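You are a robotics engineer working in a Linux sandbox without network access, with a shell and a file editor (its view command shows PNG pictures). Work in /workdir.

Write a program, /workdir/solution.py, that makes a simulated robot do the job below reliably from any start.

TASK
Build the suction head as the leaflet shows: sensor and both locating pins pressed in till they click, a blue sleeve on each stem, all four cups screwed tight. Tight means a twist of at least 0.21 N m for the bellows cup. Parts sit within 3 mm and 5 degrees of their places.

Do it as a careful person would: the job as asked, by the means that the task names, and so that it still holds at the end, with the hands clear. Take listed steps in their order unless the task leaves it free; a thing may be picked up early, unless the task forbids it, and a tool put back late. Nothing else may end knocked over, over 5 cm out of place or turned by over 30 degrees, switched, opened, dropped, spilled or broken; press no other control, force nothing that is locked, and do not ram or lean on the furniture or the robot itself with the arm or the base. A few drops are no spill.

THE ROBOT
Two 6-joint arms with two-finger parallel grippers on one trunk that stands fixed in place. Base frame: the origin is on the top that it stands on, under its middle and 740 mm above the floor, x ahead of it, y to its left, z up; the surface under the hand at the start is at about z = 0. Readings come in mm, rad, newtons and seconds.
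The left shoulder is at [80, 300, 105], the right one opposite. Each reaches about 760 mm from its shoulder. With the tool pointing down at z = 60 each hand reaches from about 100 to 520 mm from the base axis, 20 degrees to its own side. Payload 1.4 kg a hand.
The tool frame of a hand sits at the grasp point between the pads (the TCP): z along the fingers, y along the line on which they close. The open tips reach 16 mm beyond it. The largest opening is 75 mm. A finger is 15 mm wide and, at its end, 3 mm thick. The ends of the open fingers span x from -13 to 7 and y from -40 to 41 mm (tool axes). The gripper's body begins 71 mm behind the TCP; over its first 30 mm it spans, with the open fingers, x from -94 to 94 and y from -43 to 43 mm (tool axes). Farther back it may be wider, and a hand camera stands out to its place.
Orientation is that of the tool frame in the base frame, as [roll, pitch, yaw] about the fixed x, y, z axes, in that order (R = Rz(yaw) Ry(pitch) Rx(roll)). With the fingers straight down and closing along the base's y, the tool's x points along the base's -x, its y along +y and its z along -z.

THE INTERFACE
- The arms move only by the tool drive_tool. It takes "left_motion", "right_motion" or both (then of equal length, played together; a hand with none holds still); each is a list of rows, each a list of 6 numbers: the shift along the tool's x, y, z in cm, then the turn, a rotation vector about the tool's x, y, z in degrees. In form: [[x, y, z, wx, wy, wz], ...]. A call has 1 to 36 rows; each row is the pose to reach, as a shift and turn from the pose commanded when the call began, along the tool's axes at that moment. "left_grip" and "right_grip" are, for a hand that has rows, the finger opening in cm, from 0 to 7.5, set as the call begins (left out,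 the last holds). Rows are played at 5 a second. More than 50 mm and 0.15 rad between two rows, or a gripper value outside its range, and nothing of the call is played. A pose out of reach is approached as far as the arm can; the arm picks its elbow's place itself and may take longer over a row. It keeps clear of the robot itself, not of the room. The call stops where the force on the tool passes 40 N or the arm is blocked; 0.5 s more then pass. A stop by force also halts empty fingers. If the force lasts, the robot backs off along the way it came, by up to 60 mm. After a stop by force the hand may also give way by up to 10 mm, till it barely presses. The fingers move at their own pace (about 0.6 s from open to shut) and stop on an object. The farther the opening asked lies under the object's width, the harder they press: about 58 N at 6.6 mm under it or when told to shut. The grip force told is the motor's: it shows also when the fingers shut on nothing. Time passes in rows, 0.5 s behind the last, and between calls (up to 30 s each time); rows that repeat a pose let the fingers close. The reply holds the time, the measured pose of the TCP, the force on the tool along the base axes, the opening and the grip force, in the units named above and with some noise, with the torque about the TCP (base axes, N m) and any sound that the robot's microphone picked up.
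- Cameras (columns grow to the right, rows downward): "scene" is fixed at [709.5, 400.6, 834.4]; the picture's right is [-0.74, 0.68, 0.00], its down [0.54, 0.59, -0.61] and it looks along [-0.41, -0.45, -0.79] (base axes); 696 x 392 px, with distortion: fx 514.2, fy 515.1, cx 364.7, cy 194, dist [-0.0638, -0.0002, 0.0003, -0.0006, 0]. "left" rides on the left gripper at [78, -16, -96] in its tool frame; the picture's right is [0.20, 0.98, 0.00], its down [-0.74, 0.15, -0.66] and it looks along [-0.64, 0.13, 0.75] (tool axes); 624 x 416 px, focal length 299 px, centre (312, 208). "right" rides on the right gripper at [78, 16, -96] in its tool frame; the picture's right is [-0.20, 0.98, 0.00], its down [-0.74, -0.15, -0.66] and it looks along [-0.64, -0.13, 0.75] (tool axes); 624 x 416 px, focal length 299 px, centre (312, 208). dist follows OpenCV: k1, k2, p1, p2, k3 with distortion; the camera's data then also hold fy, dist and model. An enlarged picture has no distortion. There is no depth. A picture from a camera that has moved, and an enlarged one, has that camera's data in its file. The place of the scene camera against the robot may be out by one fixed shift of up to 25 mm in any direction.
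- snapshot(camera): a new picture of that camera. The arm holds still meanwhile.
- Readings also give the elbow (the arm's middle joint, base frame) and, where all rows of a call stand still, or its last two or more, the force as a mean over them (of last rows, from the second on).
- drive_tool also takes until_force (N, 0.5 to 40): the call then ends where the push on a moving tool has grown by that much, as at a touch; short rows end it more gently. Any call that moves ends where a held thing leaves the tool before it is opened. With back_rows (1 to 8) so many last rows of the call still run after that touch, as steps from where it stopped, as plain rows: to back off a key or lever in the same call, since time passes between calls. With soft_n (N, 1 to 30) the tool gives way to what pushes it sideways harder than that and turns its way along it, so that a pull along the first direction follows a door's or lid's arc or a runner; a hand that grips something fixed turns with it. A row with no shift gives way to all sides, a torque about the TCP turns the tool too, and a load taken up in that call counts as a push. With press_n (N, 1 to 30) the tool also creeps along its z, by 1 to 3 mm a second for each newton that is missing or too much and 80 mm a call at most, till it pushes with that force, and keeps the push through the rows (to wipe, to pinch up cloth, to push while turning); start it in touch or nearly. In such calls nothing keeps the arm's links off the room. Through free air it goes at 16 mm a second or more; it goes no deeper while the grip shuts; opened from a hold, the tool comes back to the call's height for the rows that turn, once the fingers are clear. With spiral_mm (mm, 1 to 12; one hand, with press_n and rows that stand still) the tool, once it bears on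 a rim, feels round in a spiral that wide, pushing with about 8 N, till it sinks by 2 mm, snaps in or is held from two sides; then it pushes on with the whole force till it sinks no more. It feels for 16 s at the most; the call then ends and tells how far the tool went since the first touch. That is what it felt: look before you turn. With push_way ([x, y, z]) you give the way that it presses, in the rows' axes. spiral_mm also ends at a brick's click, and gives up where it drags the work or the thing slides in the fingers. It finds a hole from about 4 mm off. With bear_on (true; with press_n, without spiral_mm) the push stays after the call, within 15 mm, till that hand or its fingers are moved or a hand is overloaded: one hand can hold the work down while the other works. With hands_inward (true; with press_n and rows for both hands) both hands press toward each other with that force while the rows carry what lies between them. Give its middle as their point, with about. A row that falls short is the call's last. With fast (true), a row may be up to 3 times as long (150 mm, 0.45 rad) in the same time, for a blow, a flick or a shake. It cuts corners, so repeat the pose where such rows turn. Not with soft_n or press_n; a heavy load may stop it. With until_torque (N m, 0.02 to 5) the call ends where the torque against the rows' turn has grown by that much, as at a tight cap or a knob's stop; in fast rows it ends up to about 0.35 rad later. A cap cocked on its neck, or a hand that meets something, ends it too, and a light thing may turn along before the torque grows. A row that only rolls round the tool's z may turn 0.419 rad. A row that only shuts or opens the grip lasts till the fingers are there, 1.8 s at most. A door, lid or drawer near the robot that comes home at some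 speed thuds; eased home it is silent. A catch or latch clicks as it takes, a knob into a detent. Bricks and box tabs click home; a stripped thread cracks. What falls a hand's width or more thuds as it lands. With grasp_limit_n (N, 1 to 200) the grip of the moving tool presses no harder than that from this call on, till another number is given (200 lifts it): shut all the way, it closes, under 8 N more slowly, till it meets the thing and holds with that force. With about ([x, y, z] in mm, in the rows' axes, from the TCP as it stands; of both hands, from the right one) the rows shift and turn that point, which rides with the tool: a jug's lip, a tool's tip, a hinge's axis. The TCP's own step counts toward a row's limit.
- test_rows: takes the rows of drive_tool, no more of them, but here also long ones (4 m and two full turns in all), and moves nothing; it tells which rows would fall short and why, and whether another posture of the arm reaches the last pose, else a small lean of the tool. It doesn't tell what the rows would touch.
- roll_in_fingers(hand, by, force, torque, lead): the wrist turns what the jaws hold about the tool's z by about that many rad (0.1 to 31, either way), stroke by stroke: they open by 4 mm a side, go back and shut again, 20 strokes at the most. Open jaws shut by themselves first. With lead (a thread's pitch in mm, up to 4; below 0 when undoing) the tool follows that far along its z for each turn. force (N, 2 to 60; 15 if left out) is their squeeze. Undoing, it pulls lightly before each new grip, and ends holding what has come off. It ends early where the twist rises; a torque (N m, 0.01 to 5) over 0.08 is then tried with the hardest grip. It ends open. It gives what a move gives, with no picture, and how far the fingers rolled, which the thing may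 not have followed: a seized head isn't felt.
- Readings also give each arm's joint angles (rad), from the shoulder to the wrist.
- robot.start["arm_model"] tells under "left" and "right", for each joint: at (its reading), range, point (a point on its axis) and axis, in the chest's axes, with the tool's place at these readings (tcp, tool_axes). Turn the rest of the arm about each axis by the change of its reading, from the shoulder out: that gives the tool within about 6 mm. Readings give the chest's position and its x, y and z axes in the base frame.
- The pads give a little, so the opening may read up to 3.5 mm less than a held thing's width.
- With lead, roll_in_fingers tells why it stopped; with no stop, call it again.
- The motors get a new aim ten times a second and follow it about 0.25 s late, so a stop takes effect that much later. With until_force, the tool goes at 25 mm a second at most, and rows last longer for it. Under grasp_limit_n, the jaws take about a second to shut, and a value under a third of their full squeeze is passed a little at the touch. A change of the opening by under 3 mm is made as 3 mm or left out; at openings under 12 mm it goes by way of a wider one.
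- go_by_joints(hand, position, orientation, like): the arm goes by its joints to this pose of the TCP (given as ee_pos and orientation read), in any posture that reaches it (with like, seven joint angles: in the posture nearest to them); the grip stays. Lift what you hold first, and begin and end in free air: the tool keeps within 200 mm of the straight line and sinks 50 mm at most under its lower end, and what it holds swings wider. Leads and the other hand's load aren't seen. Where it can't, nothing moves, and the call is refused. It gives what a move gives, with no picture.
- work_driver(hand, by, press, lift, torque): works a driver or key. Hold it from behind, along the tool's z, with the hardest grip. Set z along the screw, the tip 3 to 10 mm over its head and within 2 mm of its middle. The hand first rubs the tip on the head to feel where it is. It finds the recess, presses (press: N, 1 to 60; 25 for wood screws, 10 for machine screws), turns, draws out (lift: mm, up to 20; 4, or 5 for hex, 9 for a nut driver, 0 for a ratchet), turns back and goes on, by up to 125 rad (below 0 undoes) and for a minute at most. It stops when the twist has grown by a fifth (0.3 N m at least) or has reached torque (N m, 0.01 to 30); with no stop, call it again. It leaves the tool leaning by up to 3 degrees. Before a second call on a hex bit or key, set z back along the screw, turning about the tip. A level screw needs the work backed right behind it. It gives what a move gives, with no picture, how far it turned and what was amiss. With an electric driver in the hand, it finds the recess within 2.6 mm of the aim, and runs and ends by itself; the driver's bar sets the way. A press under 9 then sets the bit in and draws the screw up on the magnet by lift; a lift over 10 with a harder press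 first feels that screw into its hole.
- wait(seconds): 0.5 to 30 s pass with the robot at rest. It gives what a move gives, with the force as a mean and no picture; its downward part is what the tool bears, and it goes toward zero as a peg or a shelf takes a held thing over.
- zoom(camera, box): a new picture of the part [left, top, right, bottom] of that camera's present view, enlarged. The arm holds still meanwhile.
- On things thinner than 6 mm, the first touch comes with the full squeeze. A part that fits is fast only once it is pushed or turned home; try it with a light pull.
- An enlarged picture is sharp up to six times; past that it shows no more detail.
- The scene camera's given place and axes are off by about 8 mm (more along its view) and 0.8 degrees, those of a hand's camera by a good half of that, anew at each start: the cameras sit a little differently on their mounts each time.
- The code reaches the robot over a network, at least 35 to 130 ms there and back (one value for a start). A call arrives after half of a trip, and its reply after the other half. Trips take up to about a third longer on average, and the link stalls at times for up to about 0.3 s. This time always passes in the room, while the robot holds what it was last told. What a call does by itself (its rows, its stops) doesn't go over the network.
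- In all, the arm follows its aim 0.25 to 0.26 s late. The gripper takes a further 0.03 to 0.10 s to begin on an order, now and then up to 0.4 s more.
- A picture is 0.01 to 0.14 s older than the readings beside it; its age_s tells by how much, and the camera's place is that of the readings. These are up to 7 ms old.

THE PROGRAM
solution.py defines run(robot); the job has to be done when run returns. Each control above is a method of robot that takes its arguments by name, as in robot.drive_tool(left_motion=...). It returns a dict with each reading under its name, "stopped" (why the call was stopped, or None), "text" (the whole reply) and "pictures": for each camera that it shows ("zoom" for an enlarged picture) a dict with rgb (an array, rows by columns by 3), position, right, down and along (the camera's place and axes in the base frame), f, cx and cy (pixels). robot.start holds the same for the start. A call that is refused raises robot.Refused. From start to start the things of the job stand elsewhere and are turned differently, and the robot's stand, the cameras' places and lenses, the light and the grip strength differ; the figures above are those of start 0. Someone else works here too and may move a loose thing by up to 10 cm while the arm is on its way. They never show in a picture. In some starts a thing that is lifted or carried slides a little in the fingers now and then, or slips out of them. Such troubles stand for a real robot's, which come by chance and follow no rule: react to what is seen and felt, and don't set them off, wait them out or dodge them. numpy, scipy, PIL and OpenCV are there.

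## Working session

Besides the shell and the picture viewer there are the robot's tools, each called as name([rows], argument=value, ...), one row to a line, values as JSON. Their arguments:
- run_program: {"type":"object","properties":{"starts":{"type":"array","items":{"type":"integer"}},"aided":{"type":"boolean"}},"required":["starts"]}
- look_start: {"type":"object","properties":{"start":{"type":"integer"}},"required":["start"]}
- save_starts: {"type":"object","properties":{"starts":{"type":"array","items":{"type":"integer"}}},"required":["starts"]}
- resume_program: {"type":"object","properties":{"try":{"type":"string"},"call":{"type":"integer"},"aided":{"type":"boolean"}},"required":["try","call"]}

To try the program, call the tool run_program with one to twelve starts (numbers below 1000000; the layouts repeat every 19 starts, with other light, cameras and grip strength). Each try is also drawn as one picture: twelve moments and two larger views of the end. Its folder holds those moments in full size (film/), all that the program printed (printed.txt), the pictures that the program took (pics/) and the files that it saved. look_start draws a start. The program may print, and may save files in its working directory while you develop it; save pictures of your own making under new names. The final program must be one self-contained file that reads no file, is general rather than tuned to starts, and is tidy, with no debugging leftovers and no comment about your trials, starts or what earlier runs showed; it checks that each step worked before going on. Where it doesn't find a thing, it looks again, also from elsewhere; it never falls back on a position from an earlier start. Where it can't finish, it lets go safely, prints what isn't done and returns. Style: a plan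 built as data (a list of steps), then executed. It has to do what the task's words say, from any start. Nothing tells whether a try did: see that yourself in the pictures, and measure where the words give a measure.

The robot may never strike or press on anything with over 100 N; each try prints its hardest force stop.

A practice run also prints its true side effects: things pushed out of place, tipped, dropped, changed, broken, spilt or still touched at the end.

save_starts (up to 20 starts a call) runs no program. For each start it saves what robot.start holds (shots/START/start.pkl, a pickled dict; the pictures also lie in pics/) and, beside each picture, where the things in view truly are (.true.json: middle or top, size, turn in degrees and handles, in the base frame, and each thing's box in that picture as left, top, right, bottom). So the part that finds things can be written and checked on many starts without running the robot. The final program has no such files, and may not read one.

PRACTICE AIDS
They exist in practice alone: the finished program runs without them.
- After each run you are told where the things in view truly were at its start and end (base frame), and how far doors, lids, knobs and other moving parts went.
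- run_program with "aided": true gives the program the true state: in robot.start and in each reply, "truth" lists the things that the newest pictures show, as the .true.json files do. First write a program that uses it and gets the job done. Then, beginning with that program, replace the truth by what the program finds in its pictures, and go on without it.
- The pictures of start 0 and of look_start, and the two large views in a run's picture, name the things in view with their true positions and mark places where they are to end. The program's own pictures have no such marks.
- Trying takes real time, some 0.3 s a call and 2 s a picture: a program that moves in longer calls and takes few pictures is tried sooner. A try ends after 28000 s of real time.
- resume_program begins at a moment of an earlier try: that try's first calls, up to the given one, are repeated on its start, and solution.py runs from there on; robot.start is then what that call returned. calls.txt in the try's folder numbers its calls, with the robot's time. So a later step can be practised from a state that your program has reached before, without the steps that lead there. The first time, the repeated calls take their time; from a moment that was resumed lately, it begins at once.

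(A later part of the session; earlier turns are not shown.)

```bash
cd /workdir && cat src/i_job.py; cat devtail.py dv.py build.py
```

```text
# ---------------------------------------------------------------- taking parts and setting them down

@dataclass
class Grasp:
    """A way to hold a part where it rests: its pose in the tool's frame, and how it is turned on the bench."""
    arm: Arm
    part: Part
    grip: np.ndarray
    heading: float
    tip: float
    slant: float = 0.0
    opening: float = 0.0
    cost: float = 0.0

    def place(self):
        heading = self.part.heading + np.pi * (self.tip < 0) if self.part.lying else self.heading
        return self.part.kind.resting(self.part.spot, heading, self.tip)

    def aside(self):
        return self.slant * turn("z", self.heading)[:, 0]

    def tool(self, height=0.0):
        """The tool's pose at a height on its way to the part."""
        return shifted(self.place() @ inverse(self.grip), way_up(height, self.aside()))

    def clear(self):
        """How far the hand has to rise for its fingertips to be over the part."""
        return self.part.top + 6 - apply(self.tool(), (0, 0, Fingers.TIP))[2]

    def path(self):
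        """Postures from the grasp up to the one over it from which the part is measured; or None."""
        clear = self.clear()
        over = max(FLOOR + 14 + Fingers.TIP - self.tool()[2, 3], clear + 3)
        return self.arm.column(self.tool(), (0, clear / 2, clear, (clear + over) / 2, over), clear - 2, self.aside())

    def lifts_freely(self, obstacles):
        """Whether the part gets no nearer to anything on its way up than it is where it rests."""
        shape = self.part.kind.shape
        axis = apply(self.place(), np.linspace(0.6 * shape.radius, shape.height - 0.6 * shape.radius, 3)[:, None] * UP)
        ways = np.array([way_up(height, self.aside()) for height in range(0, 72, 4)])
        gaps = obstacles.distance(axis + ways[:, None], 40.0).min(1) - shape.radius
        return gaps.min() > min(gaps[0] - 0.5, 2)


def lean_of(grip):
    return np.arctan2(grip[2, 0], -grip[2, 2])


def strain(gap, posture):
    """How awkward a posture is that keeps this gap."""
    return 12 / max(gap, 0.5) + 10 * max(0.15 - leeway(posture), 0) + 0.15 * abs(posture[5])


def headings_at(arm, position, step):
    """Headings of the hand at a position, in the order in which a screw is turned in."""
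    return bearing(position - BASES[arm.hand]) - np.arange(-132, 133, step) * DEG


def attitudes(arm, part, step):
    """The headings from which a part may be taken, each with the angle by which it is tipped that way."""
    if part.lying:
        return [(part.heading, np.pi / 2), (part.heading + np.pi, -np.pi / 2)]
    return [(heading, part.tip) for heading in headings_at(arm, part.spot, step)]


def is_in_sight(arm, posture, point, obstacles):
    eye = (arm.tool_in(posture) @ arm.mount)[:3, 3]
    return obstacles.distance(np.linspace(point, eye, 20)[1:], 20.0).min() > 0


def rated(grasp, obstacles):
    """The grasp with the opening that suits it and its cost, or None if there is no room for it."""
    arm, part, path = grasp.arm, grasp.part, grasp.path()
    for play in (14, 8) if path is not None else ():
        gap = obstacles.clearance(arm, np.array(path), arm.carried(part.kind.width + play)).min()
        if gap > 1.5 and grasp.lifts_freely(obstacles):
            blind = [not is_in_sight(arm, posture, part.middle, obstacles) for posture in (path[2], path[-1])]
            grasp.cost = strain(gap, path[0]) + 6 / play + 4 * blind[0] + 12 * blind[1] + 2 * abs(grasp.slant)
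            grasp.opening = part.kind.width + play
            return grasp
    return None


class Handling(Cell):
    """Choosing parts, taking them and setting them down."""

    def seat_strains(self, arm, step, grip, headings):
        """How awkward it is at each heading to fit a part held thus; infinite where it can't be done."""
        kind, obstacles = step.kind, self.obstacles(arm, step.seat)
        position, balls = apply(self.bench.plate, (*step.seat, kind.home)), arm.carried(kind.width + PLAY)
        rise, strains = kind.mouth - kind.home + HOVER + 6, []
        for heading in headings:
            tool = pose(position, turn("z", heading)) @ inverse(grip)
            path = arm.column(tool, (0, rise, rise + 25), straight=rise)
            gap = -1 if path is None else obstacles.clearance(arm, np.array(path), balls[balls[:, 3] > 2.5]).min()
            blind = gap > 3 and not is_in_sight(arm, path[1], position + UP * (rise - 3), obstacles)
            strains.append(strain(gap, path[1]) + 2 * blind if gap > 3 else np.inf)
        return np.array(strains)

    def best_heading(self, arm, step, grip):
        """The cost of fitting a part held thus, the heading to do it at, and how far the hand can turn from it."""
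        headings = headings_at(arm, apply(self.bench.plate, (*step.seat, 0)), 8)
        strains = self.seat_strains(arm, step, grip, headings)
        if step.kind is not CUPS:
            return strains.min(), headings[strains.argmin()], 0.0
        spans = [(first, last) for first, last in itertools.combinations(range(len(headings)), 2)
                 if 4 <= last - first <= 18]
        costs = [strains[first:last + 1].max() + 30 / (last - first) for first, last in spans]
        first, last = spans[int(np.argmin(costs))]
        return min(costs), headings[first], headings[first] - headings[last]

    def fitting_costs(self, step):
        """A function that gives the cost of fitting the step's part with an arm and a lean."""
        @functools.lru_cache(None)
        def cost(arm, lean):
            fitting = self.best_heading(arm, step, grip_for(step.kind, lean))[0]
            return min(fitting, REGRIP_COST) + 10 * abs(wrapped(lean)) + 4 * (not arm.sightings)

        return cost

    def choices(self, parts, arms, fitting, thorough=False):
        """Grasps on the parts, the best first; they may call for setting the part down.

        A thorough choice has more headings and slanted ways, and leaves out no costly ones.
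        """
        options = []
        for arm, part in itertools.product(arms, parts):
            if norm((part.spot - BASES[arm.hand])[:2]) > 720 or arm in part.barred:
                continue
            obstacles = self.obstacles(arm, part)
            slants = (0, 0.6, -0.6, 1.3, -1.3) if thorough and part.slot is None else (0,)
            for lean, (heading, tip) in itertools.product(LEANS, attitudes(arm, part, 6 if thorough else 12)):
                least = fitting(arm, lean + tip) + 3 * part.failures
                if thorough or least < min((option.cost for option in options), default=np.inf):
                    grip = grip_for(part.kind, lean + tip)
                    for grasp in filter(None, (rated(Grasp(arm, part, grip, heading, tip, s), obstacles) for s in slants)):
                        grasp.cost += least
                        options.append(grasp)
                        if grasp.cost < least + 3:
                            break
        return sorted(options, key=lambda grasp: grasp.cost)

    def choose(self, step):
        """The best grasp for the step, or None. A part that lies on the plate comes first."""
        parts, fitting = [part for part in self.bench.parts if part.kind is step.kind], self.fitting_costs(step)
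        for group in ([part for part in parts if part.spot[2] > 30], parts):
            options = self.choices(group, self.arms, fitting)
            if not options or options[0].cost > 13:
                options = self.choices(group, self.arms, fitting, thorough=True)
            if options:
                return options[0]
        return None

    def fetch(self, step):
        """The arm that holds a part for the step in a way that lets it be fitted."""
        for _ in range(4):
            if not (self.busy and self.busy.held):
                self.survey_from_above()
                grasp = self.choose(step) or self.search(lambda: self.choose(step))
                if grasp is None:
                    raise Setback(f"no {step.kind.name} is to be found within reach")
                self.take(self.approach(step, grasp))
            if self.best_heading(self.busy, step, self.busy.grip)[0] < np.inf:
                return self.busy
            self.set_down(self.busy, step)
        raise Setback(f"the {step.kind.name} cannot be held so as to fit it")

    def approach(self, step, grasp):
        """Measures the part from above; returns this grasp, or a better one for the part as it then is known."""
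        arm, part, name = grasp.arm, grasp.part, grasp.part.kind.name
        log(name, arm.hand, part.spot.round(), 'lean', round(lean_of(grasp.grip) / DEG), 'tip', round(grasp.tip / DEG), 'slant', grasp.slant, 'heading', round(grasp.heading / DEG), 'cost', grasp.cost)  #DEV
        part.failures += 1
        self.calibrate(arm)
        self.go(arm, self.free_path(grasp)[-1], grasp.opening)
        if not self.sight_part(arm, part) and not (part in self.bench.parts and self.sight_part(arm, part)):
            self.look_again(arm, part)
            raise Setback(f"the {name} is not as it was")
        if self.is_feasible(grasp):
            return grasp
        for grasp in filter(self.is_feasible, self.choices([part], [arm], self.fitting_costs(step), True)[:150]):
            log('! other grasp', round(lean_of(grasp.grip) / DEG), 'heading', round(grasp.heading / DEG), 'slant', grasp.slant, 'cost', grasp.cost)  #DEV
            self.go(arm, grasp.path()[-1], grasp.opening)
            return grasp
        part.barred += (arm,)
        raise Setback(f"the {arm.hand} hand cannot get at the {name}")

    def look_again(self, arm, part):
        """Finds out whether a part that was not made out rests in another way than was thought."""
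        bench = self.bench
        if part in bench.parts and part.slot is None:
            bench.parts.remove(part)
            view = self.hand_views(arm, part.spot + Slab(50, 50, -30, []).hull())[1]
            found = bench.recognised(view, part.kind, np.r_[part.spot[:2], PLATE_TOP * (part.spot[2] > 30)], 3.0)
            if found is not None:
                part.spot, part.heading, part.tip, part.doubt = found.spot, found.heading, found.tip, found.doubt
            if found is not None or part.kind in (SLEEVES, CUPS) and not part.tip:
                bench.parts.append(part)
            else:
                bench.fallen.append(part.kind)

    def is_free(self, grasp):
        arm, path = grasp.arm, grasp.path()
        obstacles = self.obstacles(arm, grasp.part)
        return (path is not None and grasp.lifts_freely(obstacles)
                and obstacles.clearance(arm, np.array(path), arm.carried(grasp.opening)).min() > 0.5)

    def is_feasible(self, grasp):
        """Whether the grasp's path is free, also of the robot's body if the hand is a little off."""
        if not self.is_free(grasp):
            return False
        arm = grasp.arm
        near = [arm.posture_for(shifted(grasp.tool(), 4 * turn("z", k * np.pi / 2)[:, 0] - 3 * UP)) for k in range(4)]
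        return arm.is_let_through(grasp.path()[::-1] + [posture for posture in near if posture is not None])

    def free_path(self, grasp):
        """The grasp's path, if it is still free as the bench is known now."""
        if not self.is_free(grasp):
            raise Setback(f"the way to the {grasp.part.kind.name}'s place is not free")
        return grasp.path()

    def poise(self, grasp):
        """Corrects the hand's place until the open fingers stand just over the part."""
        arm, part = grasp.arm, grasp.part
        for attempt in range(5):
            self.free_path(grasp)
            arm.ease_onto(grasp.tool(grasp.clear() - 2))
            if is_in_sight(arm, arm.posture, part.middle, self.obstacles(arm, part)) and not self.sight_part(arm, part):
                raise Setback(f"the {part.kind.name} is no longer under the fingers")
            log('  poised', (arm.tool - grasp.tool(grasp.clear() - 2))[:3, 3])  #DEV
            if norm((grasp.tool(grasp.clear() - 2) - arm.tool)[:2, 3]) < 1.5 + 0.4 * attempt:
                return
        raise Setback(f"the hand does not come to rest over the {part.kind.name}")

    def take(self, grasp):
        """Comes down round the part, grips it and lifts it."""
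        arm, part, name = grasp.arm, grasp.part, grasp.part.kind.name
        self.poise(grasp)
        path = self.free_path(grasp)
        try:
            arm.follow([arm.reach(grasp.tool(height)) for height in np.linspace(grasp.clear() - 6, 0, 5)], step=6)
            log('  down', (arm.tool - grasp.tool())[:3, 3], arm.force)  #DEV
            if (arm.tool - grasp.tool())[2, 3] > 4:
                raise Setback(f"the fingers do not get down round the {name}")
            arm.set_fingers(0)
            log('  closed', arm.width, arm.force)  #DEV
            if not arm.holds(part.kind):
                arm.set_fingers(grasp.opening)
                raise Setback(f"the fingers did not close on the {name}")
            grip = inverse(arm.tool) @ grasp.place()
            arm.held, arm.grip = part, shifted(grip, (0, -apply(grip, UP * part.kind.hold)[1], 0))
            arm.taken_with = arm.grip
            self.bench.parts.remove(part)
            self.bench.ground.append(part.spot[:2])
        finally:
            if grasp.slant:
                arm.follow(path[1:-1], step=8)
        self.rise(arm)

    def free_spots(self, arm):
        """Places on the table with room round them, those in easy reach of both this arm and the plate first."""
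        bench = self.bench
        fitter = min(BASES.values(), key=lambda base: norm(bench.plate[:3, 3] - base))
        table = cv2.convexHull(np.float32(bench.ground + [bench.plate[:2, 3]] + [p.spot[:2] for p in bench.parts]))
        spots = apply(bench.plate, patch(360, 210, -PLATE_TOP, 40))
        room = self.obstacles(arm).distance(spots + 25 * UP, 110.0)
        inside = np.array([cv2.pointPolygonTest(table, tuple(spot[:2]), True) for spot in spots])
        cost = np.abs(norm(spots - fitter) - 370) + 0.3 * norm(spots - BASES[arm.hand]) - 2 * room
        return [spots[k] for k in cost.argsort() if room[k] > 45 and inside[k] > 0]

    def ways_to_set_down(self, arm):
        """Grasps that set the held part on the table, upright if it can be, the easiest of each spot first.

        A sleeve or a cup may be let go a little tipped; it then falls into place.
        """
        kind, lean, obstacles = arm.held.kind, lean_of(arm.grip), self.obstacles(arm)
        tips = np.array([0, 10, -10, 18, -18, 90, -90, 74, -74] if kind in (SLEEVES, CUPS) else [0, 90, -90]) * DEG
        spots = self.free_spots(arm)[:24]
        for tip, spot in itertools.product(tips[np.abs(wrapped(lean - tips) - 3 * DEG) < 50 * DEG], spots):
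            options = []
            for heading in headings_at(arm, spot, 12):
                part = Part(kind, spot, 4.0, heading + np.pi * (tip < 0), np.pi / 2 * (abs(tip) > 1), None, arm.held.failures - 1)
                options.append(rated(Grasp(arm, part, arm.grip, heading, tip), obstacles))
            yield from sorted(filter(None, options), key=lambda grasp: grasp.cost)[:None if abs(tip) > 1 else 1]

    def set_down(self, arm, step=None):
        """Sets the held part on the table, so that it can be taken with a better grip for the step."""
        def is_gain(grasp):
            again = self.choices([grasp.part], self.arms, fitting)
            return bool(again) and (again[0].cost < REGRIP_COST + 3 * grasp.part.failures
                                    or abs(lean_of(again[0].grip)) < abs(lean_of(arm.grip)) - 20 * DEG)

        fitting = step and self.fitting_costs(step)
        grasp = next((grasp for grasp in self.ways_to_set_down(arm) if step is None or is_gain(grasp)), None)
        if grasp is None:
            raise Setback(f"there is no place to set the {arm.held.kind.name} down")
        log('! set down', grasp.part.spot, 'heading', round(grasp.heading / DEG), 'tip', round(grasp.tip / DEG))  #DEV
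        self.go(arm, grasp.path()[-1])
        views = self.hand_views(arm, apply(arm.tool @ arm.grip, arm.held.kind.shape.hull()))
        self.survey_by_hand(arm, views[0])
        self.sight_grip(arm, views)
        grasp.grip = arm.grip
        self.free_path(grasp)
        arm.ease_onto(grasp.tool(8))
        self.lower(arm, pose(grasp.place()[:3, 3]), 0.5, force=2.5)
        self.let_go(arm)
        self.bench.parts.append(grasp.part)
        self.rise(arm)

    def depth(self, arm, mouth):
        """How far the foot of the held part is under a pose."""
        return -(inverse(mouth) @ arm.tool @ arm.grip)[2, 3]

    def lower(self, arm, mouth, depth, force=0.0):
        """Leads the part's foot so deep under the pose, and bears on it with a force."""
        way, down = depth - self.depth(arm, mouth), -mouth[:3, 2]
        path = [arm.reach(shifted(arm.tool, down * part)) for part in np.linspace(0, way, 2 + int(abs(way) / 6))[1:]]
        arm.follow(path, step=3, push=arm.lead_for(arm.grip[:3, 3], down * force))
        log('  lowered', depth, force, (inverse(mouth) @ arm.tool @ arm.grip)[:3, 3], (inverse(mouth) @ arm.tool @ arm.grip)[:2, 2] / DEG, arm.force, arm.heard)  #DEV

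    def let_go(self, arm):
        arm.relax()
        arm.set_fingers(arm.held.kind.width + PLAY)
        arm.held = None

import time,pickle,traceback
np.set_printoptions(precision=2, suppress=True, linewidth=200)
DUMP={};LOG=[];SHOWN=[0];QUIET=[False];CALLS=[0]
def log(*a,show=None):
    s=' '.join(f'{x:.2f}' if isinstance(x,(float,np.floating)) else str(x) for x in a)
    if show is not None:
        views,shape,fit=show;SHOWN[0]+=1;s+=f' #{SHOWN[0]}';ims=[]
        for v in views:
            im=cv2.resize((255*(v.rgb/255.)**.7).astype(np.uint8),None,fx=1.5,fy=1.5,interpolation=cv2.INTER_CUBIC)
            P,T=shape.edges(inverse(fit.place)[:3,3]);px,n,ok=v.outline(fit.place,P,T)
            for u,k in zip((px+.5)*1.5-.5,ok):
                if abs(u).max()<5000: cv2.circle(im,(int(u[0]*16),int(u[1]*16)),8,(0,255,0) if k else (255,0,0),-1,cv2.LINE_AA,4)
            ims.append(im)
        cv2.imwrite(f'f{SHOWN[0]:03}.jpg',np.hstack(ims)[...,::-1],[1,85])
    LOG.append(f'[{CALLS[0]}] '+s)
    if not QUIET[0] or s.startswith(('SETBACK','lost','!')): print(s[:150])
class Spy:
    def __init__(s,r): s.r=r;s.start=r.start;s.Refused=r.Refused;s.rec=[]
    def __getattr__(s,n):
        def f(**k):
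            CALLS[0]+=1;o=getattr(s.r,n)(**k);s.rec.append((n,k,o));return o
        return f
def spied(main):
    def run(robot):
        spy=Spy(robot);t0=time.process_time()
        try: main(spy)
        except Exception: print(traceback.format_exc()[-900:]);LOG.append(traceback.format_exc())
        print('cpu',round(time.process_time()-t0),'calls',CALLS[0])
        open('log.txt','w').write('\n'.join(LOG));pickle.dump((robot.start,spy.rec),open('rec.pkl','wb'));pickle.dump(DUMP,open('dump.pkl','wb'))
    return run
run=spied(run)
QUIET[0]=True
import glob,sys
src=''.join(open(f).read() for f in sorted(glob.glob('/workdir/src/*.py')))
if sys.argv[1:]==['final']: src=''.join(l for l in src.splitlines(True) if '#DEV' not in l)
else: src+=open('/workdir/devtail.py').read()+''.join(open(f).read() for f in sys.argv[1:])
open('/workdir/solution.py','w').write(src)
```

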